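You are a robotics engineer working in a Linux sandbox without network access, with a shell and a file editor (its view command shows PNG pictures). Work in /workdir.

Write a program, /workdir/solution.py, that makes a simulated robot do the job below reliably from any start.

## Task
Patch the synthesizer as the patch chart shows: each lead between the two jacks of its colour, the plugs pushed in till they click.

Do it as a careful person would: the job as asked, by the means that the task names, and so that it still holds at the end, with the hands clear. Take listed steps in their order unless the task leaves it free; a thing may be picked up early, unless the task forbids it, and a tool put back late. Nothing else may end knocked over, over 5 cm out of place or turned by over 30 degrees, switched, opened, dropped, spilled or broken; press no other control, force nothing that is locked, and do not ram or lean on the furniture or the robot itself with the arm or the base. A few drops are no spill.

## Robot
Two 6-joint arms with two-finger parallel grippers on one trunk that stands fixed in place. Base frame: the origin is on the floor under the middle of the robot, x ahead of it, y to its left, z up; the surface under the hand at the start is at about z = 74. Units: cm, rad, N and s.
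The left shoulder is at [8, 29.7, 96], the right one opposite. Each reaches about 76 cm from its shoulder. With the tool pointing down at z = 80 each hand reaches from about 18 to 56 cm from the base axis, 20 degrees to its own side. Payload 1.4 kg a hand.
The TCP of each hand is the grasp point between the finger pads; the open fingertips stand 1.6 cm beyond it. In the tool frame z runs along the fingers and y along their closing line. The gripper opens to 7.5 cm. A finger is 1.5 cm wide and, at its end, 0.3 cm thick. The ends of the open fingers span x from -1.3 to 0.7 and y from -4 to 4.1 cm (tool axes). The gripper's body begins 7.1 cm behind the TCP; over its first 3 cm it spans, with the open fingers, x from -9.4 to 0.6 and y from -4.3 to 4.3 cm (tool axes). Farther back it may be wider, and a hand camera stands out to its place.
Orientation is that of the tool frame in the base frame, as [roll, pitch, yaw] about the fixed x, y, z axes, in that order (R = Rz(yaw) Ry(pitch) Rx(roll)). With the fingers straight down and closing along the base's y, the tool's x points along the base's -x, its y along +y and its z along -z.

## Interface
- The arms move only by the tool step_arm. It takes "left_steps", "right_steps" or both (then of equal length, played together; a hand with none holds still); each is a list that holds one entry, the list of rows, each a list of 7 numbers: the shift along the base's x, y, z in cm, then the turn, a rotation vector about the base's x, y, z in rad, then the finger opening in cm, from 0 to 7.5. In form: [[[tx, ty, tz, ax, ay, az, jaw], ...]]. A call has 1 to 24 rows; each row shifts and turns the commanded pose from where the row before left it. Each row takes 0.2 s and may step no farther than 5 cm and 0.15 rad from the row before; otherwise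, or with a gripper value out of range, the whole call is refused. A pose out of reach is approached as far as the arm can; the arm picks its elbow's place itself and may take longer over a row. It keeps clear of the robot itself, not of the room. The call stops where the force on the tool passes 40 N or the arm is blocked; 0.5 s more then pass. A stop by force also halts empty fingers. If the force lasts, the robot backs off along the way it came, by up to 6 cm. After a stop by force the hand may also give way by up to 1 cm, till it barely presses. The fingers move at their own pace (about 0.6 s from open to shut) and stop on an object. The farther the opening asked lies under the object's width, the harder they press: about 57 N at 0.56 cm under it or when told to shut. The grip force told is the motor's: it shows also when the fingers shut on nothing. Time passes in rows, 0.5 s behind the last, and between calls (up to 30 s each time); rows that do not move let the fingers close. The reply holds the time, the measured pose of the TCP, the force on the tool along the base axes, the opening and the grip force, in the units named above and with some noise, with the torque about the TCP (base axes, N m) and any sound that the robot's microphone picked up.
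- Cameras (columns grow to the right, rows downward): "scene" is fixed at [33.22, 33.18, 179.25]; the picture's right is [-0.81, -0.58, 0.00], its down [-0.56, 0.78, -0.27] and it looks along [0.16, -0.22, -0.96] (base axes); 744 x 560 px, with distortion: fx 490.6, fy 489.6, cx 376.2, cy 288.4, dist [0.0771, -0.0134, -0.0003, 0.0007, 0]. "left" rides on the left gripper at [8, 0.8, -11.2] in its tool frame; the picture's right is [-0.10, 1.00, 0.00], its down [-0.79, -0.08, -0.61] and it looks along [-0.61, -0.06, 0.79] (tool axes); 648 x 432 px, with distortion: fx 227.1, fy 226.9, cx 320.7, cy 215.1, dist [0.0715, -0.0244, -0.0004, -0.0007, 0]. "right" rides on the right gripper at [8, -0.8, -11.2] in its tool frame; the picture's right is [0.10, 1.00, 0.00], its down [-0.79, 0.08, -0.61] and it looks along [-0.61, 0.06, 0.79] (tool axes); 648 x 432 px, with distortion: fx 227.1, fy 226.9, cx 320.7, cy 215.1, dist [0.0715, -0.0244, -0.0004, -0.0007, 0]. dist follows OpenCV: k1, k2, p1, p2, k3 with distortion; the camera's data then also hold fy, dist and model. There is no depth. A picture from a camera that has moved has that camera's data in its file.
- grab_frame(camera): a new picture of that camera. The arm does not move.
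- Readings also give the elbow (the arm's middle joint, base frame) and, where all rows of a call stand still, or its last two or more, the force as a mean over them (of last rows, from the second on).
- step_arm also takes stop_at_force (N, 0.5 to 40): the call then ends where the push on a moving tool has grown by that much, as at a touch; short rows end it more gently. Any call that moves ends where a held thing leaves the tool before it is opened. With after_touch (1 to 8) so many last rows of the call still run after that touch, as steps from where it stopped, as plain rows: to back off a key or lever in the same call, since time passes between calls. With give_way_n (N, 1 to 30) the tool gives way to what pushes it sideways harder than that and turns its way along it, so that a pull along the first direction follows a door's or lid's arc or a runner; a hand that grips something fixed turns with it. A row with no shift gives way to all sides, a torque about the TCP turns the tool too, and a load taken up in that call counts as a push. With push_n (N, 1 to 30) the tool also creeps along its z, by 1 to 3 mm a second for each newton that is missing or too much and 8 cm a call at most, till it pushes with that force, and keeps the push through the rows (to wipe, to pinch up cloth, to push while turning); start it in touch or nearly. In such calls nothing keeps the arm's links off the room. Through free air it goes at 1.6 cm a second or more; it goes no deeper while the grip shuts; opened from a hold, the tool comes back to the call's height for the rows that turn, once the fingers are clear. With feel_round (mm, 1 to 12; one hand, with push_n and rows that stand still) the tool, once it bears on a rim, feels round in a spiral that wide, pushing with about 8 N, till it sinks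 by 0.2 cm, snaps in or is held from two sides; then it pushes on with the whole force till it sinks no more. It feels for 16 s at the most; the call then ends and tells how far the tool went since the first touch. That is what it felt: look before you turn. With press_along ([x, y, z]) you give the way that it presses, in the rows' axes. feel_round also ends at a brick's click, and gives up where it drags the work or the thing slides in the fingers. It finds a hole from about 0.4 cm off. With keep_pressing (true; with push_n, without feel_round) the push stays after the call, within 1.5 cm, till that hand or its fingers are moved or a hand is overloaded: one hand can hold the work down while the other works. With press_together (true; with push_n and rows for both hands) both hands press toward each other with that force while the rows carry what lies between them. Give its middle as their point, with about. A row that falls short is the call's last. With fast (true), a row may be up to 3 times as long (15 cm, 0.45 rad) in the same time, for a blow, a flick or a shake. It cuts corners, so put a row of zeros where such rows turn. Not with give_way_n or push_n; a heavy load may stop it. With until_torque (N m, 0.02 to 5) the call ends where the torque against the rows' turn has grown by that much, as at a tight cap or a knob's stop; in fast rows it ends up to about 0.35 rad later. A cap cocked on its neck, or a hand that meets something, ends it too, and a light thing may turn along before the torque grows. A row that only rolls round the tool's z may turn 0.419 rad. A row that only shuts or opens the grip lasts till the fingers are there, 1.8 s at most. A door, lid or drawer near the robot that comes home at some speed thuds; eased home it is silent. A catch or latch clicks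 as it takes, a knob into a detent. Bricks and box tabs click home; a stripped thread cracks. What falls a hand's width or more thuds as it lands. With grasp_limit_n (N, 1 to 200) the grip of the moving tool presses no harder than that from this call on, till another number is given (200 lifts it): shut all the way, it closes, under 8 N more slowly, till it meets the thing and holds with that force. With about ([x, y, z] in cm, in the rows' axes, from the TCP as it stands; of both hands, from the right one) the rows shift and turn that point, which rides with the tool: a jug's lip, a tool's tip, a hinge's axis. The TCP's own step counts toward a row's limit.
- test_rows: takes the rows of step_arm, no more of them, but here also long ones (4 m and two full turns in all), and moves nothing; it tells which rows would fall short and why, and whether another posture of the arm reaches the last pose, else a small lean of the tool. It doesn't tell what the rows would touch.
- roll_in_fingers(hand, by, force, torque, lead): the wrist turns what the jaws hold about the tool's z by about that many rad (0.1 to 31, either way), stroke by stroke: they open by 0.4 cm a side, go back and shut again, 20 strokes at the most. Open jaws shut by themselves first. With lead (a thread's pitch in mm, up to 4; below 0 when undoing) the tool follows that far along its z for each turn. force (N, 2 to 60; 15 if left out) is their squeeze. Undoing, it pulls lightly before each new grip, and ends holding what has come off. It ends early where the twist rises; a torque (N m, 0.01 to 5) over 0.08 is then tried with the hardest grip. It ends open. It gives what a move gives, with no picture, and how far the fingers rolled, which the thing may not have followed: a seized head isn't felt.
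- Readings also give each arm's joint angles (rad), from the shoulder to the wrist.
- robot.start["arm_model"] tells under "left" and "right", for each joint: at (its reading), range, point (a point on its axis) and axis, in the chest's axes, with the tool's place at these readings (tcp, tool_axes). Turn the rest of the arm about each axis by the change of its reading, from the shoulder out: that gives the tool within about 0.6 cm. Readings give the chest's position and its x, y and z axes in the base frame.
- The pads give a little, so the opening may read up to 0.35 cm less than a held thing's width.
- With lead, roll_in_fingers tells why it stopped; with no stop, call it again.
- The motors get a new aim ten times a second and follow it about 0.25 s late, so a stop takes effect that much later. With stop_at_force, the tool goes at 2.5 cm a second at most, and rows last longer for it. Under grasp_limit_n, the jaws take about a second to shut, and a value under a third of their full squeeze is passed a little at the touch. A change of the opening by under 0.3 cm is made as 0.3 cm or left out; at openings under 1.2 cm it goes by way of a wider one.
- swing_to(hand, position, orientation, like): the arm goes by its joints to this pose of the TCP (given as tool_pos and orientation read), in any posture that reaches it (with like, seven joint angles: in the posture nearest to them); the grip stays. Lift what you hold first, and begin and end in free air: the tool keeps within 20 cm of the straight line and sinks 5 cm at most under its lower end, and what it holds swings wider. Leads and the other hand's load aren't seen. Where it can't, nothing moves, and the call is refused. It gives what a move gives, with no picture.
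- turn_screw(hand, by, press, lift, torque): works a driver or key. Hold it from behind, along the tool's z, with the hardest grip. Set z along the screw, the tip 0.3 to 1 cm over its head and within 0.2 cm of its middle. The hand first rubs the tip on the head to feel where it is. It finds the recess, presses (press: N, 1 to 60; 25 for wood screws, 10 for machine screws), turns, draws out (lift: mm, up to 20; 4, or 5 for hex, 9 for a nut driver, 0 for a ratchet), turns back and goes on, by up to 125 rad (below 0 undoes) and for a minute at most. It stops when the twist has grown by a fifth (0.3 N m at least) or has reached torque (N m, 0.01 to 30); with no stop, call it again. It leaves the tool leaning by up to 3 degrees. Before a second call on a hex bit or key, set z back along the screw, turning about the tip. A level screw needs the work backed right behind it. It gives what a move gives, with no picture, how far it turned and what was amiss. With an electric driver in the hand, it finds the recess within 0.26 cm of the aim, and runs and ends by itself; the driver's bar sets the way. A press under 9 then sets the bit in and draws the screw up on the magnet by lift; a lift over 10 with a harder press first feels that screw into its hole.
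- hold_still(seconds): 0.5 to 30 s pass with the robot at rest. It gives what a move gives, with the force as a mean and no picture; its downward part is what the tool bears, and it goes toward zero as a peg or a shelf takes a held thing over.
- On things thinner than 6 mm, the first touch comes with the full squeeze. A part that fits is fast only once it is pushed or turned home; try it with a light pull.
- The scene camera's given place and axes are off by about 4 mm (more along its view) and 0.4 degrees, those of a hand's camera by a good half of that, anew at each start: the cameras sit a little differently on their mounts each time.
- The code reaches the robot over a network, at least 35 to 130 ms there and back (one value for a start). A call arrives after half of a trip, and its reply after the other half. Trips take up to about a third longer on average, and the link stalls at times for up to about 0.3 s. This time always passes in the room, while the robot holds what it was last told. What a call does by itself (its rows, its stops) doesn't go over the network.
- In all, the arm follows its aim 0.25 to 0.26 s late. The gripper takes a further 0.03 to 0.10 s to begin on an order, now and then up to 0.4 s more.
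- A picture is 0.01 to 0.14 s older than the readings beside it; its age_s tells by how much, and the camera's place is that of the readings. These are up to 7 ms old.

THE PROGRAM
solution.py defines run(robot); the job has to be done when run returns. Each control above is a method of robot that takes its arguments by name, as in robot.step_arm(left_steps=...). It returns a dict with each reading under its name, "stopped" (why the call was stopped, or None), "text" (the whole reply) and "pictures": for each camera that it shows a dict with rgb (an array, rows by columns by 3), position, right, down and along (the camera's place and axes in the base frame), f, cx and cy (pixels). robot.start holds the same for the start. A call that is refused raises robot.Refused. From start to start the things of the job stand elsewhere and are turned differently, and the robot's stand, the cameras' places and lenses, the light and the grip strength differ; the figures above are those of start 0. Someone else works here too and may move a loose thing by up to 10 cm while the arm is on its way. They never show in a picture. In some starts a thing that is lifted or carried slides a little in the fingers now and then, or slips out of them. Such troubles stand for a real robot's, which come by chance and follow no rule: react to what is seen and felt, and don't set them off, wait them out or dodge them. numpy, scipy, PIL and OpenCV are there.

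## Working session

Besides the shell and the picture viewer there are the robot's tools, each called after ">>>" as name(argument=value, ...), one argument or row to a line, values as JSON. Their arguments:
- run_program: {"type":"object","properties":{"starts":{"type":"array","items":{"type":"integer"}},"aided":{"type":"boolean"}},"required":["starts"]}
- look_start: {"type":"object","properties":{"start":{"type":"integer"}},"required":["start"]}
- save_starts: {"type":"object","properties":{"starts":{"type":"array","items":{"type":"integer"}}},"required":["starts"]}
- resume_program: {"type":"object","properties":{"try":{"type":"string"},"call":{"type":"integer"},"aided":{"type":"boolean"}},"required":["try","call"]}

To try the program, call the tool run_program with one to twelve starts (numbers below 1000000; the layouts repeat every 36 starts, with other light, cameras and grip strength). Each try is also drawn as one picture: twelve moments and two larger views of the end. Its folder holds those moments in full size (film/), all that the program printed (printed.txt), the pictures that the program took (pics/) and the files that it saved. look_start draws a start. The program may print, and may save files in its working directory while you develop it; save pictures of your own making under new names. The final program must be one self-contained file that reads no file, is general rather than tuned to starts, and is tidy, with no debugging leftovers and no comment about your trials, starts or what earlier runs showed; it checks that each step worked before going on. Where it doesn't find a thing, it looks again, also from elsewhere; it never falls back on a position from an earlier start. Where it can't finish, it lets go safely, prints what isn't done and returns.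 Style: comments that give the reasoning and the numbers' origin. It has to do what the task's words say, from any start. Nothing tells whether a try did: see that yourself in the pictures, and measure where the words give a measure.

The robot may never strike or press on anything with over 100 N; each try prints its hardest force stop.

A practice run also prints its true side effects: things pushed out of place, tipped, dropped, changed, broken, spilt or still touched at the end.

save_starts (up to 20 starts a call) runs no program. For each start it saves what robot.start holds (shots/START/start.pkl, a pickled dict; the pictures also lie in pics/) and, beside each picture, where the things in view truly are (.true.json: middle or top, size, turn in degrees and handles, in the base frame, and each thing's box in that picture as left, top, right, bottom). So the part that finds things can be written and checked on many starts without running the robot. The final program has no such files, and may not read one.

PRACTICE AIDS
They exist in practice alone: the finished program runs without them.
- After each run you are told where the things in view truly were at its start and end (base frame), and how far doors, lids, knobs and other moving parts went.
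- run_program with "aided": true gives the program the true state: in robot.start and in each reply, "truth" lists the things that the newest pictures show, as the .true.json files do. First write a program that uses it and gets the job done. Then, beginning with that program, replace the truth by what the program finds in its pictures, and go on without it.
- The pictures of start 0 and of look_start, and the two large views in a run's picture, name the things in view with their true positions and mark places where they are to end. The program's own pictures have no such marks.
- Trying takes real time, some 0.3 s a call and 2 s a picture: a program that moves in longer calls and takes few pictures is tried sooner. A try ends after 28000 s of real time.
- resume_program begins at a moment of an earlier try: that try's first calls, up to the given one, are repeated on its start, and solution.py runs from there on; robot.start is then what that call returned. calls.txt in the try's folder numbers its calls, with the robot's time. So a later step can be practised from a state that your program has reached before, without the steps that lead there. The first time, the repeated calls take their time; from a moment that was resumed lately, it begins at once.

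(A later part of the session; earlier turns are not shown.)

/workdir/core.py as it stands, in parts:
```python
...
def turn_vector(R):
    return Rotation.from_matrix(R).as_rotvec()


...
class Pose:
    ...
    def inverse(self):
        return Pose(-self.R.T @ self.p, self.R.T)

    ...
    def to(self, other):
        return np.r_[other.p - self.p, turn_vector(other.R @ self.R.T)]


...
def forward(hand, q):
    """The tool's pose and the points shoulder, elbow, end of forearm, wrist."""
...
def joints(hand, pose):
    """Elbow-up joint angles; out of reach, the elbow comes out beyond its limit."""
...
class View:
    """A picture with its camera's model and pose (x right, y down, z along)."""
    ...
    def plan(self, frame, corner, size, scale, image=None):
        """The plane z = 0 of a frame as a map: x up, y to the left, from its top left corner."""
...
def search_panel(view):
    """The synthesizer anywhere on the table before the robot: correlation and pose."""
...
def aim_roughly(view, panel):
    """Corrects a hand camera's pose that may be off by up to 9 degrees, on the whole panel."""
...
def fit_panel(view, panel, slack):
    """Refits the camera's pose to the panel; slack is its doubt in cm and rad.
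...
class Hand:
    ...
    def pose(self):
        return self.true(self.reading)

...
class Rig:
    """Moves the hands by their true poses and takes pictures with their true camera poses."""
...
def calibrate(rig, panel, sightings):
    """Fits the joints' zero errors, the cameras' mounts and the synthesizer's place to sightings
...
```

```bash
cd /workdir; cat src/b_panel.py; cat src/e_rig.py
```

```text
# ---------------------------------------------------------------- the panel
# Panel frame: origin amid the jacks, x toward the knobs, y to the left. Sizes as measured on
# rectified pictures of the synthesizer: jacks 4.4 by 4.0 cm apart, rings 1.9 cm across.

PANEL_Z = TABLE + 5.1
FAR, NEAR, HALF = 12.0, -7.0, 14.5
MODULES = ['SEQ', 'OSC', 'LFO', 'ENV', 'FILTER', 'AMP']
LABELS = [['PITCH', 'WIDTH', 'SINE', 'GATE', 'CUT', 'IN'],
          ['GATE', 'OUT', 'RAMP', 'OUT', 'IN', 'PAN'],
          ['TICK', 'PITCH', 'SYNC', 'FLIP', 'OUT', 'LEVEL']]
GRID = [(col, row) for row in range(3) for col in range(6)]


def jack_place(jack):
    return np.array([4.0 * (1 - jack[1]), 4.4 * (2.5 - jack[0]), 0.])


def jack_name(jack):
    return f'{MODULES[jack[0]]} {LABELS[jack[1]][jack[0]]}'


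def panel_pose(x, y, yaw, z=PANEL_Z):
    return Pose([x, y, z], rot_z(yaw))


def panel_drawing(scale):
    """The red channel of the panel, its words drawn as bars of their length."""
    k = 40
    image = np.full((int((FAR - NEAR) * k), int(2 * HALF * k)), 55, np.uint8)

    def px(x, y):
        return int(round((HALF - y) * k - .5)), int(round((FAR - x) * k - .5))

    for s in (1, -1):
        cv2.rectangle(image, px(FAR, HALF * s), px(NEAR, 13.4 * s), 120, -1)
    for col, row in GRID:
        x, y, _ = jack_place((col, row))
        word = 0.26 * len(LABELS[row][col])
        cv2.circle(image, px(x, y), int(0.95 * k), 135, -1)
        cv2.circle(image, px(x, y), int(0.35 * k), 25, -1)
        cv2.rectangle(image, px(x - 1.2, y + word), px(x - 1.85, y - word), 150, -1)
        if row == 0:
            word = 0.27 * len(MODULES[col]) + 0.15
            cv2.rectangle(image, px(7.1, y + 2.1), px(5.55, y - 2.1), 215, -1)
            cv2.rectangle(image, px(6.7, y + word), px(5.95, y - word), 165, -1)
            cv2.circle(image, px(10.1, y), int(0.95 * k), 25, -1)
    return cv2.resize(image, None, fx=scale / k, fy=scale / k, interpolation=cv2.INTER_AREA)


def detail(grey, fine, coarse):
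    """Band-passed log brightness, which is the same in any light."""
    g = np.log(grey.astype(np.float32) + 25)
    return cv2.GaussianBlur(g, (0, 0), fine) - cv2.GaussianBlur(g, (0, 0), coarse)


def best_match(image, template):
    """Correlation, row and column of the template's best place; 0 if that lies on the rim."""
    m = cv2.matchTemplate(image, template, cv2.TM_CCOEFF_NORMED)
    _, score, _, (col, row) = cv2.minMaxLoc(m)
    if not (0 < col < m.shape[1] - 1 and 0 < row < m.shape[0] - 1):
        return 0., row, col

    def between(a, b, c):
        return 0.5 * (a - c) / min(a - 2 * b + c, -1e-9)

    return score, row + between(*m[row - 1:row + 2, col]), col + between(*m[row, col - 1:col + 2])


def search_panel(view):
    """The synthesizer anywhere on the table before the robot: correlation and pose."""
    scale, template = 4, detail(panel_drawing(4), 0.8, 4)
    best = (0., None)
    for yaw in rad(np.arange(-40, 41, 2.)):
        frame = panel_pose(46, 0, yaw)
        image = view.plan(frame, (38, 52), (72, 104), scale)[..., 0]
        score, row, col = best_match(detail(image, 0.6, 4), template)
        if score > best[0]:
            best = score, Pose(frame.at([38 - row / scale - FAR, 52 - col / scale - HALF, 0]), frame.R)
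    return best


def aim_roughly(view, panel):
    """Corrects a hand camera's pose that may be off by up to 9 degrees, on the whole panel."""
    scale = 3
    template = detail(panel_drawing(scale), 0.7, 3)[4 * scale:]    # without the knobs, which stand up
    soft = cv2.GaussianBlur(view.rgb[..., 0], (0, 0), 1)
    best = (-1., view)
    for a in range(-9, 10, 3):
        for b in range(-9, 10, 3):
            for c in range(-9, 10, 3):
                trial = view.moved(view.pose.nudged(np.r_[0, 0, 0, rad([a, b, c])]))
                image = trial.plan(panel, (FAR - 4 + 2, HALF + 2), (19, 2 * HALF + 4), scale, soft)
                score, row, col = best_match(detail(image, 0.5, 3), template)
                if score > best[0]:
                    shift = panel.R @ [row / scale - 2, col / scale - 2, 0]
                    best = score, trial.moved(trial.pose.shifted(shift))
    return best[1]


PANEL_DETAIL = detail(panel_drawing(10), 1.0, 12)


def ring_drawing():
    r = np.hypot(*np.mgrid[-12:13, -12:13]) / 10
    grey = 52 + 78 * np.clip((0.95 - r) * 10 + .5, 0, 1) - 110 * np.clip((0.35 - r) * 10 + .5, 0, 1)
    return cv2.GaussianBlur(grey.astype(np.float32), (0, 0), 1.0)


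def find_marks(view, panel, reach, rings_only):
    """Panel points and their pixels: jacks with their labels and the gaps in the name strip,
    or, free of any error in the drawn words, the rings alone."""
    image = detail(view.plan(panel, (FAR + 2, HALF + 2), (FAR - NEAR + 4, 2 * HALF + 4), 10)[..., 0], 0.7, 12)
    spots = [(jack_place(j), (12, 12, 12) if rings_only else (13, 20, 17)) for j in GRID]
    if not rings_only:
        spots += [(np.array([6.3, 4.4 * k, 0]), (13, 13, 20)) for k in range(-2, 3)]
    n, ring = int(reach * 10), ring_drawing()
    points, pixels = [], []
    for place, (up, down, side) in spots:
        r, c = int((FAR - place[0]) * 10), int((HALF - place[1]) * 10)
        template = ring if rings_only else PANEL_DETAIL[r - up:r + down + 1, c - side:c + side + 1]
        score, row, col = best_match(image[r + 20 - up - n:r + 21 + down + n,
                                           c + 20 - side - n:c + 21 + side + n], template)
        start = np.array([FAR - (r + .5) / 10, HALF - (c + .5) / 10, 0]) if rings_only else place
        pixel = view.pixel(panel.at(start - [(row - n) / 10, (col - n) / 10, 0]))
        if score > 0.55 and view.inside(pixel, 6):
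            points.append(place)
            pixels.append(pixel)
    return np.array(points), np.array(pixels)


def fit_panel(view, panel, slack):
    """Refits the camera's pose to the panel; slack is its doubt in cm and rad.
    Gives the refitted view and the rings that agree with it, or None."""
    weight = 0.3 / np.repeat(slack, 3)
    x = np.zeros(6)
    for reach, rings_only in ((1.4, False), (0.8, False), (0.4, True)):
        points, pixels = find_marks(view.moved(view.pose.nudged(x)), panel, reach, rings_only)
        if len(points) < 4:
            return None

        def misfit(x):
            return np.r_[(view.moved(view.pose.nudged(x)).pixel(panel.at(points)) - pixels).ravel(), x * weight]

        for loss in ('soft_l1', 'cauchy'):
            x = least_squares(misfit, x, loss=loss, f_scale=0.7, x_scale=np.repeat(slack, 3), max_nfev=30).x
    good = np.linalg.norm(misfit(x)[:-6].reshape(-1, 2), axis=1) < 1
    return (view.moved(view.pose.nudged(x)), points[good], pixels[good]) if good.sum() >= 4 else None


# ---------------------------------------------------------------- the robot

class Trouble(Exception):
    """A step did not work; the caller sorts things out and tries again."""


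class Hand:
    def __init__(self, name, start):
        self.name = name
        self.offsets = np.zeros(6)    # true joint angles minus those read
        self.read(start)
        self.command = self.reading
        self.jaw = 7.5
        self.given_mount = self.reading.inverse() * View(start['pictures'][name]).pose
        self.mount = self.given_mount
        self.plug = None              # the held plug, in the tool frame

    def read(self, reply):
        n = self.name
        self.reading = Pose(reply[n + '_tool_pos'],
                            Rotation.from_euler('xyz', reply[n + '_orientation']).as_matrix())
        self.width = reply[n + '_grip_width']
        self.force = np.array(reply.get(n + '_mean force', reply[n + '_ft_force']), float)

    def true(self, reading):
        return forward(self.name, joints(self.name, reading) + self.offsets)[0]

    def angles(self, pose):
        return joints(self.name, pose) - self.offsets

    def leeway(self, pose):
        return leeway(self.angles(pose))

    @property
    def pose(self):
        return self.true(self.reading)

    @property
    def aim(self):
        return self.true(self.command)


def eased(n):
    """Shares of a way for n rows, with a smooth start and stop that leaves a hanging plug still."""
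    t = np.arange(1, n + 1) / n
    return t - np.sin(2 * np.pi * t) / (2 * np.pi)


class Rig:
    """Moves the hands by their true poses and takes pictures with their true camera poses."""

    def __init__(self, robot):
        self.robot = robot
        self.hands = {name: Hand(name, robot.start) for name in SIDE}
        self.scene_pose = View(robot.start['pictures']['scene']).pose
        self.heard = ''

    def note(self, reply):
        for hand in self.hands.values():
            hand.read(reply)
        self.heard = str(reply.get('heard', ''))
        self.short = any('out of reach' in key for key in reply)
        self.stopped = reply['stopped']
        return reply

    def send(self, paths, **options):
        """Plays true poses, one a row, for one or both hands. True if all rows were played."""
        count = len(next(iter(paths.values())))
        for first in range(0, count, 24):
            steps = {}
            for hand, path in paths.items():
                rows = []
                for pose in path[first:first + 24]:
                    command = forward(hand.name, hand.angles(pose))[0]
                    step = hand.command.to(command)
                    step *= min(1, 4.95 / max(norm(step[:3]), 1e-9), 0.148 / max(norm(step[3:]), 1e-9))
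                    hand.command = hand.command.nudged(step)
                    rows.append([*map(float, step), float(hand.jaw)])
                steps[hand.name + '_steps'] = [rows]
            self.note(self.robot.step_arm(**steps, **options))
            cut = bool(self.stopped or self.short)
            for hand in paths:
                if cut or 'push_n' in options or norm(hand.command.p - hand.reading.p) > 1.5:
                    hand.command = hand.reading
            if cut:
                return False
        return True

    def move(self, goals, speed=15., straight=True, rest=0, **options):
        """Goes to the goals {hand: pose} at a mean speed in cm/s, on straight lines or by the joints."""
        ways = {hand: self.way(hand, hand.aim, goal, straight) for hand, goal in goals.items()}
        rows = 1
        for way in ways.values():
            poses = [way(t) for t in np.linspace(0, 1, 9)]
            steps = np.array([a.to(b) for a, b in zip(poses, poses[1:])])
            length, swing = 8 * np.linalg.norm(steps.reshape(-1, 2, 3), axis=2).max(0)
            rows = max(rows, int(np.ceil(max(length / (0.2 * speed), length / 2.4, swing / 0.07))))
        shares = np.r_[eased(rows), np.ones(rest)]
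        return self.send({hand: [way(t) for t in shares] for hand, way in ways.items()}, **options)

    @staticmethod
    def way(hand, start, goal, straight):
        if straight:
            step = start.to(goal)
            return lambda t: start.nudged(step * t)
        a, b = joints(hand.name, start), joints(hand.name, goal)
        return lambda t: forward(hand.name, a + (b - a) * t)[0]

    def settle(self, hand, goal, within=0.08, tries=3):
        """Friction leaves the hand short of its aim: aims beyond by what is missing."""
        for _ in range(tries):
            error = hand.pose.to(goal)
            if norm(error[:3]) < within:
                break
            self.send({hand: [hand.aim.nudged(error)]})

    def grip(self, hand, jaw, **options):
        hand.jaw = jaw
        self.send({hand: [hand.aim] * 2}, **options)

    def wait(self, seconds):
        self.note(self.robot.hold_still(seconds=seconds))

    def look(self, hand=None):
        name = hand.name if hand else 'scene'
        view = View(self.robot.grab_frame(camera=name)['pictures'][name])
        if hand is None:
            return view.moved(self.scene_pose)
        view.reading = view.pose * hand.given_mount.inverse()
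        view.hand = hand
        return view.moved(hand.true(view.reading) * hand.mount)
```

```bash
cd /workdir; cat src/f_calib.py; cat dbg.py; cat solution.py; cat vis.py; ls runs/009_start0 runs/009_start0/pics
```

```text
# ---------------------------------------------------------------- calibration

def calibrate(rig, panel, sightings):
    """Fits the joints' zero errors, the cameras' mounts and the synthesizer's place to sightings
    (view, points, pixels) of its jacks. Gives the panel's pose and each sighting's misfit in pixels."""
    # The doubts are those that the robot's description gives for joints and cameras.
    arm = np.r_[rad([1.5, 1, 1, 3.5, 3.5, 3.5]), [0.2] * 3, [rad(0.25)] * 3]
    doubt = np.r_[arm, arm, [0.4, 0.4, 0.8], [rad(0.4)] * 3, [3, 3, 0.1, 0.15]]
    scene = View(rig.robot.start['pictures']['scene']).pose
    hands = list(rig.hands.values())
    angles = [joints(v.hand.name, v.reading) if hasattr(v, 'hand') else None for v, _, _ in sightings]
    yaw = np.arctan2(panel.R[1, 0], panel.R[0, 0])

    def unpack(z):
        x = z * doubt
        arms = {h: (x[12 * k:12 * k + 6], h.given_mount.nudged(x[12 * k + 6:12 * k + 12]))
                for k, h in enumerate(hands)}
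        return arms, scene.nudged(x[24:30]), panel_pose(panel.p[0] + x[30], panel.p[1] + x[31],
                                                        yaw + x[32], PANEL_Z + x[33])

    def errors(z):
        arms, scene_pose, place = unpack(z)
        for (view, points, pixels), q in zip(sightings, angles):
            pose = scene_pose
            if q is not None:
                offsets, mount = arms[view.hand]
                pose = forward(view.hand.name, q + offsets)[0] * mount
            yield view.moved(pose).pixel(place.at(points)) - pixels

    def misfit(z):
        # The play of the joints, about 1 mm, shifts all jacks of a picture alike: 1 pixel.
        parts = [np.r_[((e - e.mean(0)) / 0.6).ravel(), e.mean(0) / (0.8 if q is not None else 0.2)]
                 for e, q in zip(errors(z), angles)]
        return np.concatenate(parts + [z])

    z = least_squares(misfit, np.zeros(len(doubt)), loss='soft_l1', f_scale=2., max_nfev=25).x
    arms, rig.scene_pose, place = unpack(z)
    for hand in hands:
        hand.offsets, hand.mount = arms[hand]
    return place, [float(np.sqrt((e ** 2).sum(1).mean())) for e in errors(z)]


def viewpoint(hand, target, heading, lean, distance):
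    """A tool pose whose camera has the target amid the part of its picture that the gripper leaves
    free, as near as the arm can get to the wished lean and distance."""
    for more in range(0, 12):
        R = tool(bearing(hand.name, target) + heading * (1 - more / 14), rad(lean + 3 * more))
        pose = placed(R, hand.mount.p, target - R @ unit([-0.27, 0, 1]) * (distance + 0.7 * more))
        if hand.leeway(pose) > 0.1 and min(pose.p[2], pose.at(hand.mount.p)[2]) > PANEL_Z + 7:
            return pose
    return None


def parking(hand):
    return Pose([24, 40 * SIDE[hand.name], 99], tool(0, rad(20)))


def survey(rig):
    """Finds the synthesizer and calibrates both arms and the scene camera on its jacks."""
    rig.move({hand: parking(hand) for hand in rig.hands.values()}, straight=False)
    scene = rig.look()
    score, panel = search_panel(scene)
    seen = fit_panel(scene, panel, (0.5, 0.005)) if score > 0.45 else None
    if seen is None:
        raise Trouble('the synthesizer is not to be seen')
    sightings = [(scene,) + seen[1:]]
    for hand in rig.hands.values():
        taken = 0
        for heading, lean, distance in ((0, 5, 33), (0.8, 15, 27), (0.5, 50, 30), (0, 25, 20),
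                                        (-0.5, 50, 30), (-0.8, 15, 27)):
            pose = viewpoint(hand, panel.at([1.5, 0, 0]), heading * SIDE[hand.name], lean, distance)
            if pose is None:
                continue
            rig.move({hand: pose}, straight=False, rest=1)
            view = rig.look(hand)
            seen = fit_panel(aim_roughly(view, panel) if taken < 2 else view, panel, (2., 0.1))
            if seen is not None and len(seen[1]) >= 8:
                sightings.append((view,) + seen[1:])
                taken += 1
                panel, misfits = calibrate(rig, panel, sightings)
        rig.move({hand: parking(hand)}, straight=False)
    print('misfits', np.round(misfits, 1), [len(s[1]) for s in sightings])
    return panel
import sys,pickle,time,os
sys.path.insert(0,'/workdir')
import numpy as np
np.set_printoptions(precision=2,suppress=True,linewidth=170)
class Wrap:
    """logs every call to log.txt"""
    def __init__(s,robot):
        s.r=robot; s.start=robot.start; s.Refused=robot.Refused; s.n=0; s.f=open('log.txt','w',buffering=1); s.truth=robot.start.get('truth'); s.t=0
        sys.stdout=s.f
    def __getattr__(s,name):
        def f(**kw):
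            r=getattr(s.r,name)(**kw); s.n+=1
            if 'truth' in r: s.truth=r['truth']
            if 't' in r:
                s.t=r['t']
                ex={k:v for k,v in r.items() if not any(k.endswith(e) for e in ['tool_pos','orientation','ft_force','wrist_torque','grip_width','grasp_force','joint angles','elbow',"tool's z of",'mean force']) and k not in ('text','t','pictures','truth','chest position','chest axes') and v is not None}
                hs=[h for h in ('left','right') if h+'_steps' in kw] or ['left','right']
                print(f"  #{s.n} {r['t']}",*[f"{h[0]}:{r[h+'_tool_pos']} F{r[h+'_ft_force']} w{r[h+'_grip_width']}" for h in hs],{k:v for k,v in kw.items() if 'steps' not in k} or '',ex or '')
            else: print(f'  #{s.n}',name,kw)
            return r
        return f
def say(*a): print(*a,file=sys.__stdout__); print(*a)
def save(obj,name): pickle.dump(obj,open(name,'wb'))
import sys; sys.path.insert(0,'/workdir')
from dbg import *
from core import *
def run(robot):
    robot=Wrap(robot); rig=Rig(robot); t=time.process_time()
    panel=survey(rig)
    say(robot.n,panel.p,np.degrees(turn_vector(panel.R)),time.process_time()-t)
    for h in rig.hands.values(): say(np.degrees(h.offsets),h.given_mount.to(h.mount)*[1,1,1,57,57,57], h.mount.p)
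    save((panel,rig.hands,rig.scene_pose),'state.pkl')
import numpy as np, cv2
from kin import *
TABLE=74.; PANEL=79.1
NAMES=[['PITCH','WIDTH','SINE','GATE','CUT','IN'],['GATE','OUT','RAMP','OUT','IN','PAN'],['TICK','PITCH','SYNC','FLIP','OUT','LEVEL']]
def jack(c,r): return np.array([4.0*(1-r),4.4*(2.5-c),0.])
JACKS=np.array([jack(c,r) for r in range(3) for c in range(6)])
class Cam:
    def __init__(s,p):
        s.rgb=p.get('rgb'); s.t=np.array(p['position'],float)
        s.R=Rot.from_matrix(np.array([p['right'],p['down'],p['along']]).T).as_matrix()
        s.f=np.array([p['f'],p.get('fy',p['f'])]); s.c=np.array([p['cx'],p['cy']]); s.k=np.array(p.get('dist',[0]*5),float)
    def at(s,R,t):
        o=object.__new__(Cam); o.__dict__=dict(s.__dict__); o.R=R; o.t=t; return o
    def px(s,P):
        d=(np.asarray(P,float)-s.t)@s.R; z=np.maximum(d[...,2],1e-3); x=d[...,0]/z; y=d[...,1]/z
        k1,k2,p1,p2,k3=s.k; r=np.minimum(x*x+y*y,3.); g=1+r*(k1+r*(k2+r*k3))
        return np.stack([x*g+2*p1*x*y+p2*(r+2*x*x),y*g+p1*(r+2*y*y)+2*p2*x*y],-1)*s.f+s.c
    def flat(s,img,o,ex,ey,nx,ny,interp=cv2.INTER_LINEAR):
        P=o+np.arange(ny)[:,None,None]*ey+np.arange(nx)[None,:,None]*ex
        uv=s.px(P).astype(np.float32)
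        return cv2.remap(img,uv[...,0],uv[...,1],interp)
def panel_drawing(s):
    # rows run from the far edge (x=12) to the near one (x=-7), columns from y=14.45 to -14.45
    k=40; im=np.full((19*k,int(28.9*k),3),(52,62,72),np.uint8)
    q=lambda x,y:(int(round((14.45-y)*k)),int(round((12-x)*k)))
    for sg in (1,-1): cv2.rectangle(im,q(12,14.45*sg),q(-7,13.2*sg),(120,78,55),-1)
    for c in range(6):
        y=jack(c,0)[1]
        cv2.rectangle(im,q(7,y+2.1),q(5.55,y-2.1),(215,200,160),-1)
        w=0.27*len(['SEQ','OSC','LFO','ENV','FILTER','AMP'][c])+0.15
        cv2.rectangle(im,q(6.6,y+w),q(5.95,y-w),(130,120,100),-1)
        cv2.circle(im,q(10,y),int(0.95*k),(25,25,25),-1)
        for r in range(3):
            x=jack(c,r)[0]; w=0.25*len(NAMES[r][c])
            cv2.circle(im,q(x,y),int(0.95*k),(150,145,135),-1); cv2.circle(im,q(x,y),int(0.35*k),(20,20,20),-1)
            cv2.rectangle(im,q(x-1.25,y+w),q(x-1.8,y-w),(150,150,145),-1)
    return cv2.resize(im,None,fx=s/k,fy=s/k,interpolation=cv2.INTER_AREA)
def band(im,a,b):
    g=np.log(im[...,0].astype(np.float32)+25)
    return cv2.GaussianBlur(g,(0,0),a)-cv2.GaussianBlur(g,(0,0),b)
def find_synth(cam):
    s=4; T=band(panel_drawing(s),0.8,4); best=(-1,)
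    for yaw in np.radians(np.arange(-24,25,2.)):
        Rm=Rz(yaw); o=np.array([48,-4,PANEL])+Rm@[34,48,0]
        im=cam.flat(cam.rgb,o,-Rm[:,1]/s,-Rm[:,0]/s,96*s,66*s)
        _,v,_,(i,j)=cv2.minMaxLoc(cv2.matchTemplate(band(im,0.6,4),T,cv2.TM_CCOEFF_NORMED))
        if v>best[0]: best=(v,o-Rm@[(j-.5)/s+12,(i-.5)/s+14.45,0],yaw)
    return best
from scipy.optimize import least_squares
def peak(m):
    _,v,_,(i,j)=cv2.minMaxLoc(m)
    if not(0<i<m.shape[1]-1 and 0<j<m.shape[0]-1): return 0.,i,j
    sub=lambda a,b,c:0.5*(a-c)/min(a-2*b+c,-1e-9)
    return v,i+sub(*m[j,i-1:i+2]),j+sub(*m[j-1:j+2,i])
def coarse(cam,c,yaw,span=9):
    s=3; T=band(panel_drawing(s),0.7,3)[4*s:]; best=(-1,); Rm=Rz(yaw)
    g=np.radians(np.arange(-span,span+1,3.))
    small=cv2.GaussianBlur(cam.rgb,(0,0),1)
    for a in g:
      for b in g:
        for w in np.radians([-6,-3,0,3,6]):
            k=cam.at(rv([a,b,w])@cam.R,cam.t)
            o=c+Rm@[8+3,14.45+3,0]
            im=k.flat(small,o,-Rm[:,1]/s,-Rm[:,0]/s,35*s,21*s)
            _,v,_,(i,j)=cv2.minMaxLoc(cv2.matchTemplate(band(im,0.5,3),T,cv2.TM_CCOEFF_NORMED))
            if v>best[0]: best=(v,k.at(k.R,k.t+Rm@[(j-.5)/s-3,(i-.5)/s-3,0]))
    return best
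S=10
DRAW=band(panel_drawing(S),1.0,12)
RING=np.zeros((25*8,25*8,3),np.uint8); RING[:]=52; cv2.circle(RING,(100,100),76,(130,)*3,-1); cv2.circle(RING,(100,100),28,(20,)*3,-1)
RING=cv2.GaussianBlur(cv2.resize(RING,(25,25),interpolation=cv2.INTER_AREA)[...,0].astype(np.float32),(0,0),1.0)
def match(cam,c,yaw,reach,ring=False):
    Rm=Rz(yaw); o=c+Rm@[14-.05,16.45-.05,0]
    raw=cam.flat(cam.rgb,o,-Rm[:,1]/S,-Rm[:,0]/S,329,230); im=band(raw,0.7,12); n=int(reach*S)
    P=[];U=[];W=[]
    spots=[(j,(13,20,17)) for j in JACKS]+([] if ring else [(np.array([6.3,4.4*k,0]),(13,13,20)) for k in (-2,-1,0,1,2)])
    for p,(up,dn,sd) in spots:
        j,i=int(round((12-p[0])*S-.5)),int(round((14.45-p[1])*S-.5))
        if ring: T=RING; up=dn=sd=12
        else: T=DRAW[j-up:j+dn+1,i-sd:i+sd+1]
        win=im[j+20-up-n:j+21+dn+n,i+20-sd-n:i+21+sd+n]
        v,a,b=peak(cv2.matchTemplate(win,T,cv2.TM_CCOEFF_NORMED))
        if v<0.55: continue
        if ring: q=o-Rm@[(j+20+b-n)/S,(i+20+a-n)/S,0]
        else: q=c+Rm@(p-[(b-n)/S,(a-n)/S,0])
        P.append(p); U.append(cam.px(q)); W.append(v)
    return np.array(P),np.array(U),np.array(W)
def fit(cam,P,U,sig=(0.1,2.)):
    k=lambda x:cam.at(rv(x[:3])@cam.R,cam.t+x[3:])
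    f=lambda x:np.r_[(k(x).px(P)-U).ravel(),x[:3]/sig[0]*.3,x[3:]/sig[1]*.3]
    x=least_squares(f,np.zeros(6),loss='soft_l1',f_scale=1.).x
    x=least_squares(f,x,loss='cauchy',f_scale=0.7).x
    return k(x),np.linalg.norm(k(x).px(P)-U,axis=1)
def panel_fit(cam,c,yaw):
    for reach,ring in [(1.4,0),(0.8,0),(0.4,1)]:
        P,U,W=match(cam,c,yaw,reach,ring)
        if len(P)<5: return None
        cam,e=fit(cam,c+P@Rz(yaw).T,U)
    return cam,P,U,e
runs/009_start0:
calls.txt
film
film.png
log.txt
pics
printed.txt
solution.py
state.pkl

runs/009_start0/pics:
000_left.json
000_left.png
000_right.json
000_right.png
000_scene.json
000_scene.png
002_scene.json
002_scene.png
005_left.json
005_left.png
007_left.json
007_left.png
010_left.json
010_left.png
012_left.json
012_left.png
015_left.json
015_left.png
017_left.json
017_left.png
023_right.json
023_right.png
025_right.json
025_right.png
028_right.json
028_right.png
030_right.json
030_right.png
033_right.json
033_right.png
035_right.json
035_right.png
```

```bash
cd /workdir; cat crop.py; cat runs/009_start0/log.txt | cut -c1-220; python3 crop.py v/a.jpg 0.6 4 runs/009_start0/pics/0{05,07,10,12,15,17}_left.png runs/009_start0/pics/0{23,25,28,30,33,35}_right.png
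```

```text
import sys,cv2,numpy as np
# crop.py out scale cols file[:x0,y0,x1,y1] ...
out,sc,cols=sys.argv[1],float(sys.argv[2]),int(sys.argv[3]); ims=[]
for a in sys.argv[4:]:
    f,_,b=a.partition(':'); im=cv2.imread(f)
    if b: x0,y0,x1,y1=map(int,b.split(',')); im=im[y0:y1,x0:x1]
    im=cv2.resize(im,None,fx=sc,fy=sc,interpolation=cv2.INTER_CUBIC if sc>1 else cv2.INTER_AREA)
    cv2.putText(im,f.split('/')[-1][:-4],(4,14),0,0.5,(0,255,255),1); ims.append(im)
H=max(i.shape[0] for i in ims); W=max(i.shape[1] for i in ims)
ims=[cv2.copyMakeBorder(i,0,H-i.shape[0],0,W-i.shape[1],0) for i in ims]
while len(ims)%cols: ims.append(np.zeros_like(ims[0]))
cv2.imwrite(out,np.vstack([np.hstack(ims[k:k+cols]) for k in range(0,len(ims),cols)]),[1,90])
  #1 4.8 l:[23.96, 39.9, 98.98] F[2.2, 0.9, 1.6] w7.49 r:[24.07, -40.03, 99.06] F[2.1, 0.6, 0.9] w7.49  
  #2 grab_frame {'camera': 'scene'}
  #3 10.8 l:[41.34, 3.78, 101.06] F[-1.4, 1.0, -0.9] w7.49  
  #4 grab_frame {'camera': 'left'}
  #5 14.7 l:[44.32, -2.79, 94.82] F[-5.2, 5.3, -2.9] w7.49  
  #6 grab_frame {'camera': 'left'}
  #7 19.3 l:[33.3, -0.35, 93.99] F[1.3, -2.3, 0.7] w7.49  
  #8 grab_frame {'camera': 'left'}
  #9 22.0 l:[48.8, -2.35, 91.44] F[-7.5, 3.9, -1.3] w7.49  
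  #10 grab_frame {'camera': 'left'}
  #11 26.5 l:[45.03, 10.01, 95.1] F[2.0, -0.8, 0.5] w7.49  
  #12 grab_frame {'camera': 'left'}
  #13 31.0 l:[49.47, 1.09, 97.57] F[3.7, -1.1, 1.0] w7.49  
  #14 grab_frame {'camera': 'left'}
  #15 36.6 l:[28.8, 38.58, 101.54] F[-3.0, -0.1, -3.6] w7.49  
  #16 37.8 l:[28.56, 38.62, 101.45] F[0.3, 0.0, -1.0] w7.49  
  #17 43.2 r:[39.87, -3.75, 101.16] F[-2.3, -2.3, -1.6] w7.49  
  #18 grab_frame {'camera': 'right'}
  #19 47.1 r:[44.29, 1.92, 94.61] F[-2.4, -2.5, 0.2] w7.49  
  #20 grab_frame {'camera': 'right'}
  #21 51.8 r:[34.55, -0.18, 91.48] F[2.1, 1.0, 0.6] w7.49  
  #22 grab_frame {'camera': 'right'}
  #23 55.4 r:[47.16, 0.83, 88.35] F[-4.2, -1.8, 0.6] w7.49  
  #24 grab_frame {'camera': 'right'}
  #25 59.5 r:[41.74, -11.04, 91.15] F[3.7, 1.6, -0.3] w7.49  
  #26 grab_frame {'camera': 'right'}
  #27 63.2 r:[46.79, -1.76, 94.37] F[0.2, 0.2, 0.9] w7.49  
  #28 grab_frame {'camera': 'right'}
  #29 68.7 r:[25.61, -39.92, 99.65] F[1.9, 0.0, 2.0] w7.49  
  #30 70.1 r:[24.99, -39.89, 99.41] F[-0.6, 1.3, -1.4] w7.49  
misfits [0.2 1.4 2.9 2.  2.7] [18, 18, 15, 18, 14]
30 [46.38 -0.14 79.11] [ 0.    0.   -5.91] 3.3623923259999997
[-2.25  2.38  0.44  7.36 -8.45 -3.34] [-0.38 -4.87 -0.05  0.33 -8.79  0.17] [  7.61  -4.   -11.31]
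[-2.12  0.24  0.3   2.08 -2.29 -5.92] [-0.02  0.3   0.04  0.03  0.01 -0.11] [  7.95  -0.45 -11.06]
```

View /workdir/v/a.jpg

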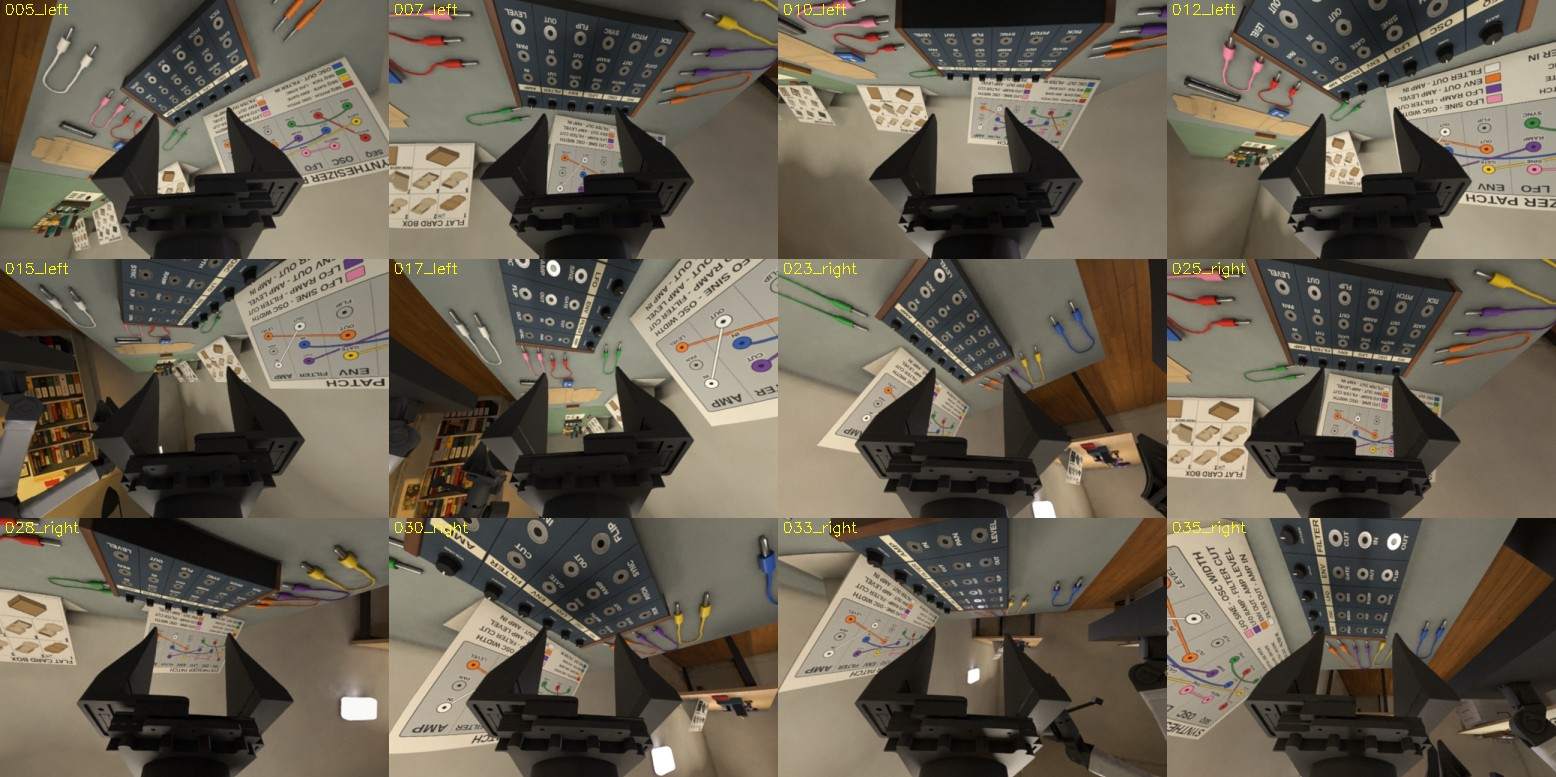

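```bash
cd /workdir; cat geo.py | head -30; cat > t3.py <<'E'
import sys,pickle,glob,json,time
from core import *
np.set_printoptions(precision=2,suppress=True,linewidth=170)
def load(f):
    p=json.load(open(f[:-4]+'.json')); p['rgb']=cv2.imread(f)[...,::-1].copy(); return p
d=sys.argv[1]
print(json.load(open(d+'/pics/002_scene.json')))
scene=View(load(d+'/pics/002_scene.png'))
score,panel=search_panel(scene); print(score,panel.p,np.degrees(turn_vector(panel.R)))
s=fit_panel(scene,panel,(0.5,0.005)); print(scene.pose.to(s[0].pose),len(s[1]))
out=[]
for f in sorted(glob.glob(d+'/pics/0*_[lr]*.png'))[2:]:
    v=View(load(f)); t=time.time(); a=aim_roughly(v,panel); s=fit_panel(a,panel,(2.,0.1))
    print(f,v.pose.to(a.pose)*[1,1,1,57,57,57],None if s is None else (v.pose.to(s[0].pose)*[1,1,1,57,57,57],len(s[1])),time.time()-t)
    out.append(np.vstack([w.plan(panel,(14,17),(23,34),7) for w in (v,a,s[0] if s else a)]))
cv2.imwrite('v/a.jpg',np.vstack([np.hstack(out[:6]),np.hstack(out[6:12])])[...,::-1])
E
python3 t3.py runs/009_start0
```

```text
import numpy as np, cv2, pickle, json
def load(i): return pickle.load(open(f'shots/{i}/start.pkl','rb'))
def proj(p,P):
    P=np.asarray(P,float); d=P-p['position']
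    z=d@p['along']; x=d@p['right']/z; y=d@p['down']/z
    k1,k2,p1,p2,k3=p['dist']; r=x*x+y*y; s=1+k1*r+k2*r*r+k3*r**3
    return np.stack([p['f']*(x*s+2*p1*x*y+p2*(r+2*x*x))+p['cx'],p['fy']*(y*s+p1*(r+2*y*y)+2*p2*x*y)+p['cy']],-1)
def ortho(p,x0,x1,y0,y1,z,s):
    xs=np.arange(x1,x0,-1/s); ys=np.arange(y1,y0,-1/s)
    X,Y=np.meshgrid(xs,ys,indexing='ij')
    uv=proj(p,np.stack([X,Y,np.full_like(X,z)],-1)).astype(np.float32)
    return cv2.remap(p['rgb'],uv[...,0],uv[...,1],cv2.INTER_CUBIC)
{'position': [33.22, 33.18, 179.25], 'right': [-0.8135, -0.5815, 0.0], 'down': [-0.5596, 0.7829, -0.2719], 'along': [0.1581, -0.2212, -0.9623], 'f': 490.6, 'cx': 376.2, 'cy': 288.4, 'fy': 489.6, 'dist': [0.0771, -0.0134, -0.0003, 0.0007, 0], 'model': 'radial', 'age_s': 0.037}
0.7641481757164001 [46.9   0.02 79.1 ] [ 0.  0. -8.]
[ 0.07  0.02  0.07  0.   -0.   -0.01] 18
runs/009_start0/pics/005_left.png [ 0.67  0.16  0.    5.97  0.   -2.98] (array([ 0.54,  0.37,  0.11,  5.63, -0.04, -2.81]), 18) 0.26096129417419434
runs/009_start0/pics/007_left.png [ 1.14  0.58  0.    5.97  2.98 -2.98] (array([-0.04,  0.73, -0.74,  5.81,  0.22, -2.93]), 18) 0.26572132110595703
runs/009_start0/pics/010_left.png [-0.7  -0.91  0.    8.95  0.    2.98] (array([ 0.57,  1.1 , -1.2 ,  6.88, -0.99, -0.36]), 18) 0.263690710067749
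runs/009_start0/pics/012_left.png [0.05 0.35 0.   5.97 0.   0.  ] (array([ 0.35,  0.33, -0.22,  6.05, -0.35, -1.37]), 9) 0.26424574851989746
runs/009_start0/pics/015_left.png [ 0.55 -1.07  0.    5.97  0.   -0.  ] (array([ 0.58,  0.03, -0.32,  4.49,  0.33, -0.31]), 12) 0.2594904899597168
runs/009_start0/pics/017_left.png [ 1.05 -0.47  0.    5.97  0.   -2.98] (array([ 0.66, -0.03,  0.23,  5.56, -0.35, -2.04]), 11) 0.25656580924987793
runs/009_start0/pics/023_right.png [ 0.9  -1.22  0.   -0.    2.98  2.98] (array([ 0.68, -1.13,  0.05,  0.02,  2.84,  2.52]), 18) 0.25771021842956543
runs/009_start0/pics/025_right.png [ 0.07 -1.71  0.    0.    2.98  2.98] (array([ 0.23, -1.35,  0.11, -0.39,  3.37,  2.32]), 18) 0.2648494243621826
runs/009_start0/pics/028_right.png [ 0.34 -1.56  0.   -2.98  2.98  2.98] (array([ 0.32, -1.44, -0.3 , -2.83,  2.58,  2.7 ]), 15) 0.26198482513427734
runs/009_start0/pics/030_right.png [ 0.55 -1.4   0.   -0.    2.98  2.98] (array([ 0.5 , -1.13, -0.16, -0.51,  2.4 ,  3.03]), 14) 0.2672438621520996
runs/009_start0/pics/033_right.png [ 1.3  -0.46  0.   -0.    2.98  2.98] (array([ 0.4 , -0.57, -0.39,  0.18,  0.7 ,  2.65]), 17) 0.2598419189453125
runs/009_start0/pics/035_right.png [ 1.1  -0.87  0.   -0.    2.98  2.98] (array([ 1.  , -1.  , -0.59,  0.83,  2.88,  2.49]), 15) 0.266664981842041
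```

View /workdir/v/a.jpg

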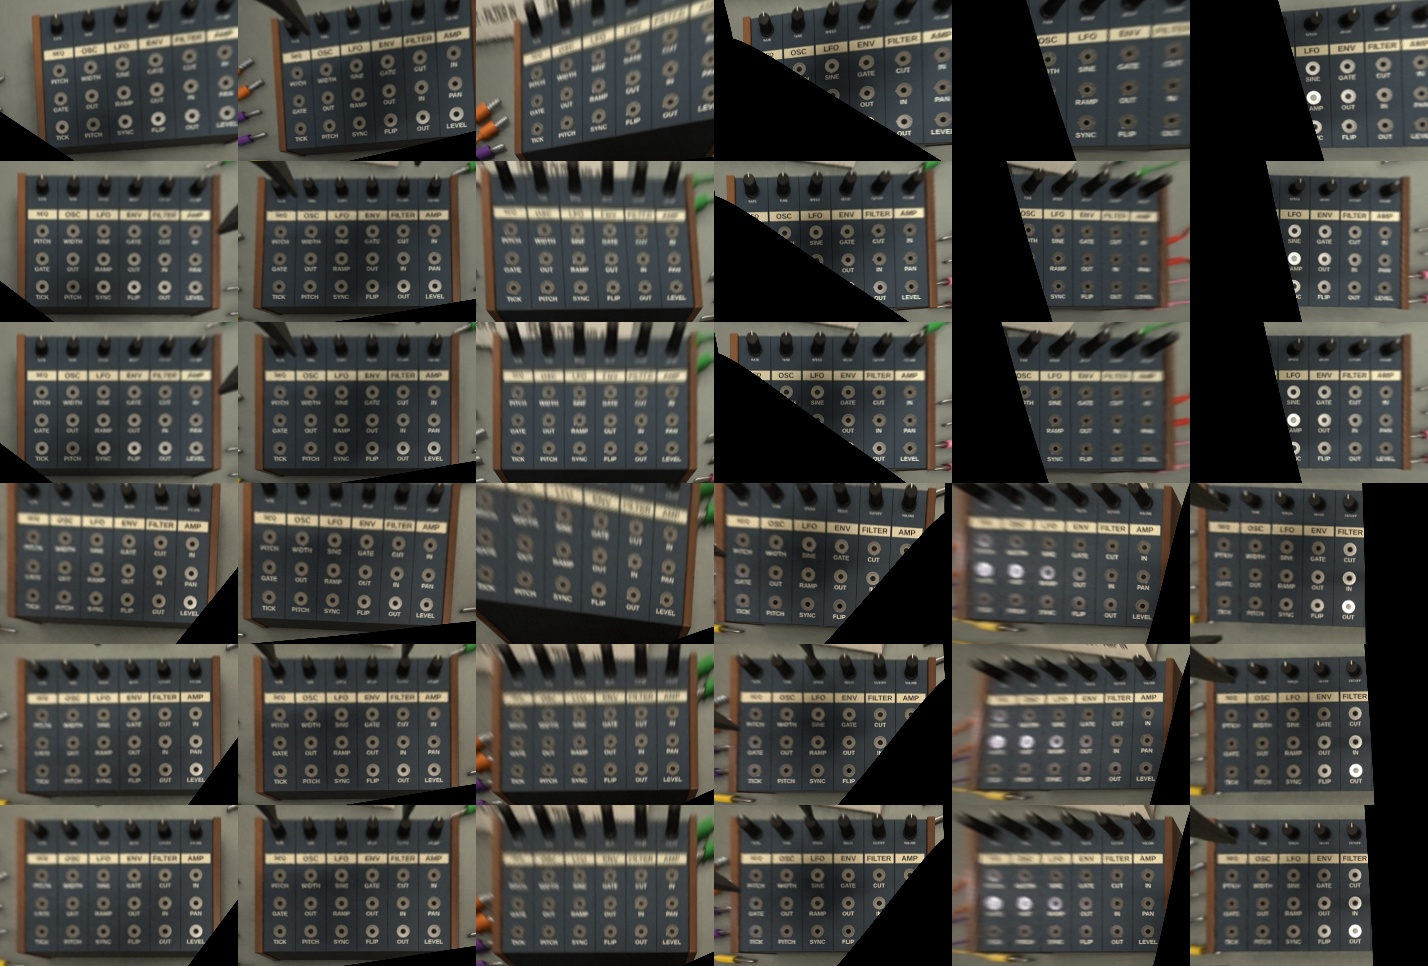

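```bash
cd /workdir; cat > t3.py <<'E'
import sys,pickle,glob,json,time
from core import *
np.set_printoptions(precision=2,suppress=True,linewidth=170)
def load(f):
    p=json.load(open(f[:-4]+'.json')); p['rgb']=cv2.imread(f)[...,::-1].copy(); return p
d=sys.argv[1]
class R: pass
robot=R(); robot.start=pickle.load(open('shots/%s/start.pkl'%d.split('start')[1],'rb'))
rig=Rig(robot)
scene=View(load(d+'/pics/002_scene.png'))
score,panel=search_panel(scene)
s=fit_panel(scene,panel,(0.5,0.005)); sightings=[(scene,)+s[1:]]
for f in sorted(glob.glob(d+'/pics/0*_[lr]*.png'))[2:]:
    v=View(load(f)); h=rig.hands[f.split('_')[-1][:-4]]; v.reading=v.pose*h.given_mount.inverse(); v.hand=h
    print(forward(h.name,joints(h.name,v.reading))[0].to(v.reading),end=' ')
    a=aim_roughly(v,panel); s=fit_panel(a,panel,(2.,0.1))
    if s is None: continue
    sightings.append((v,)+s[1:]); t=time.time()
    p,m=calibrate(rig,panel,sightings)
    print(np.round(m,1),p.p,np.degrees(turn_vector(p.R))[2],np.degrees(h.offsets),h.given_mount.to(h.mount)*[1,1,1,57,57,57],time.time()-t)
E
python3 t3.py runs/009_start0
```

```text
[ 0.16  0.22 -0.    0.01 -0.01  0.  ] [0.1 0.2] [46.6   0.32 79.1 ] -7.595376086531339 [ 0.63  0.62  0.28  2.01 -4.73 -2.96] [-0.03 -0.01  0.01 -0.02  0.02  0.02] 0.06098175048828125
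[ 3.22  3.51 -0.91  0.21 -0.18  0.08] [0.1 1.7 4.6] [46.76  0.47 79.15] -7.931984984158975 [-3.42  3.69  2.13 11.9  -6.87 -5.87] [ -1.64  -2.93   0.01   0.83 -16.42   0.11] 0.1551518440246582
[12.22  6.65 -1.41  0.31 -0.44  0.67] [  0.6   3.8   4.1 144.7] [60.01  5.06 77.95] -9.75121480706341 [-14.41  20.46  -3.17  -9.63 -11.44 -19.01] [ -6.78  -3.95 -12.29  -0.03  -4.33   0.17] 0.22393035888671875
[-3.24 -4.78  0.03 -0.23  0.16 -0.21] [  0.2  20.5  11.3 155.9  76.1] [51.77 -0.14 78.33] -7.927005897238203 [ -2.29  14.63  -3.57  11.53 -10.44  -4.45] [-11.76  -4.27  -9.54  -0.28  -1.45   0.11] 0.2818870544433594
[ -3.11 -23.74  -2.46  -1.05   0.26  -1.17] [  0.5 102.3 142.4 296.8 144.9 449.8] [47.47 -0.48 79.02] -6.833343698099658 [ 1.97  1.43  3.39 16.16  2.51 -9.12] [-0.15 -0.07 -0.46 -0.04 -0.57  0.06] 0.3429834842681885
[ -5.59 -11.96  -2.04  -0.64   0.36  -0.36] [  2.6 102.8 149.5 302.2 166.5 462.3 202.8] [45.18  0.75 78.92] -7.258644806636157 [ 3.79  5.57  7.94 11.74  1.33 -5.67] [-0.63 -0.12 -1.19 -0.17 -1.58  0.05] 0.40206098556518555
[ 0.14 -0.19 -0.   -0.01 -0.01 -0.  ] [  1.1  12.5  20.6 170.7 108.6 398.8 157.9   1.3] [42.36  3.97 77.67] -8.632688853399205 [ 4.49  0.98  1.03  1.51 -2.65  3.28] [ 0.09  0.11  0.08  0.    0.   -0.02] 0.4583001136779785
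[ 5.84 -6.06 -1.57 -0.37 -0.32 -0.13] [  0.3  47.3  47.5 116.4  47.9 228.5  59.6  18.9  50.6] [45.16  2.97 77.48] -8.05101217656089 [-3.5   3.97  2.55 14.3   0.79 -5.52] [-8.84  5.51 -0.72 -0.2  -5.57 -0.4 ] 0.52349853515625
[18.01 -9.04 -2.53 -0.54 -0.83 -0.83] [  0.3  41.4  13.  139.2  57.8 287.3  93.7 109.7   5.6 190.5] [41.6   5.01 75.71] -8.253730220857616 [ 2.77  8.78 -0.13  6.02 23.84  5.35] [-1.18  4.63 -4.09 -0.35 -1.74 -0.9 ] 0.5455472469329834
[ 0.62 -0.81 -0.01 -0.04 -0.03 -0.03] [  3.8  19.6  10.2 158.   97.8 356.9 137.4  86.8  17.5 203.8  57.6] [39.81  5.8  76.83] -9.115111417665434 [ 7.66  3.75  4.53  7.07 21.87 11.15] [-2.98  4.08 -3.27 -1.66 -2.85 -0.93] 0.6847169399261475
[-3.99 17.42 -1.78  0.81  0.26  0.74] [  7.3 101.  140.5 294.  147.6 458.4 198.9  54.2  94.1 332.   42.5 398.4] [45.46 -1.17 78.88] -8.41694386930397 [ 2.51  0.41  3.37  6.48 12.9   2.62] [-0.24  0.16 -0.63  0.03 -0.85 -0.04] 0.6826784610748291
[-2.71  4.2  -0.85  0.24  0.17  0.07] [  1.3 102.5 142.4 296.8 167.5 469.2 206.5  52.  103.  317.9  65.9 379.5 108.1] [42.88 -0.02 78.65] -9.31751781491023 [ 4.87  2.67  8.87  3.16 10.99  6.68] [-0.88  0.24 -1.51 -0.02 -2.06 -0.03] 0.7098886966705322
```

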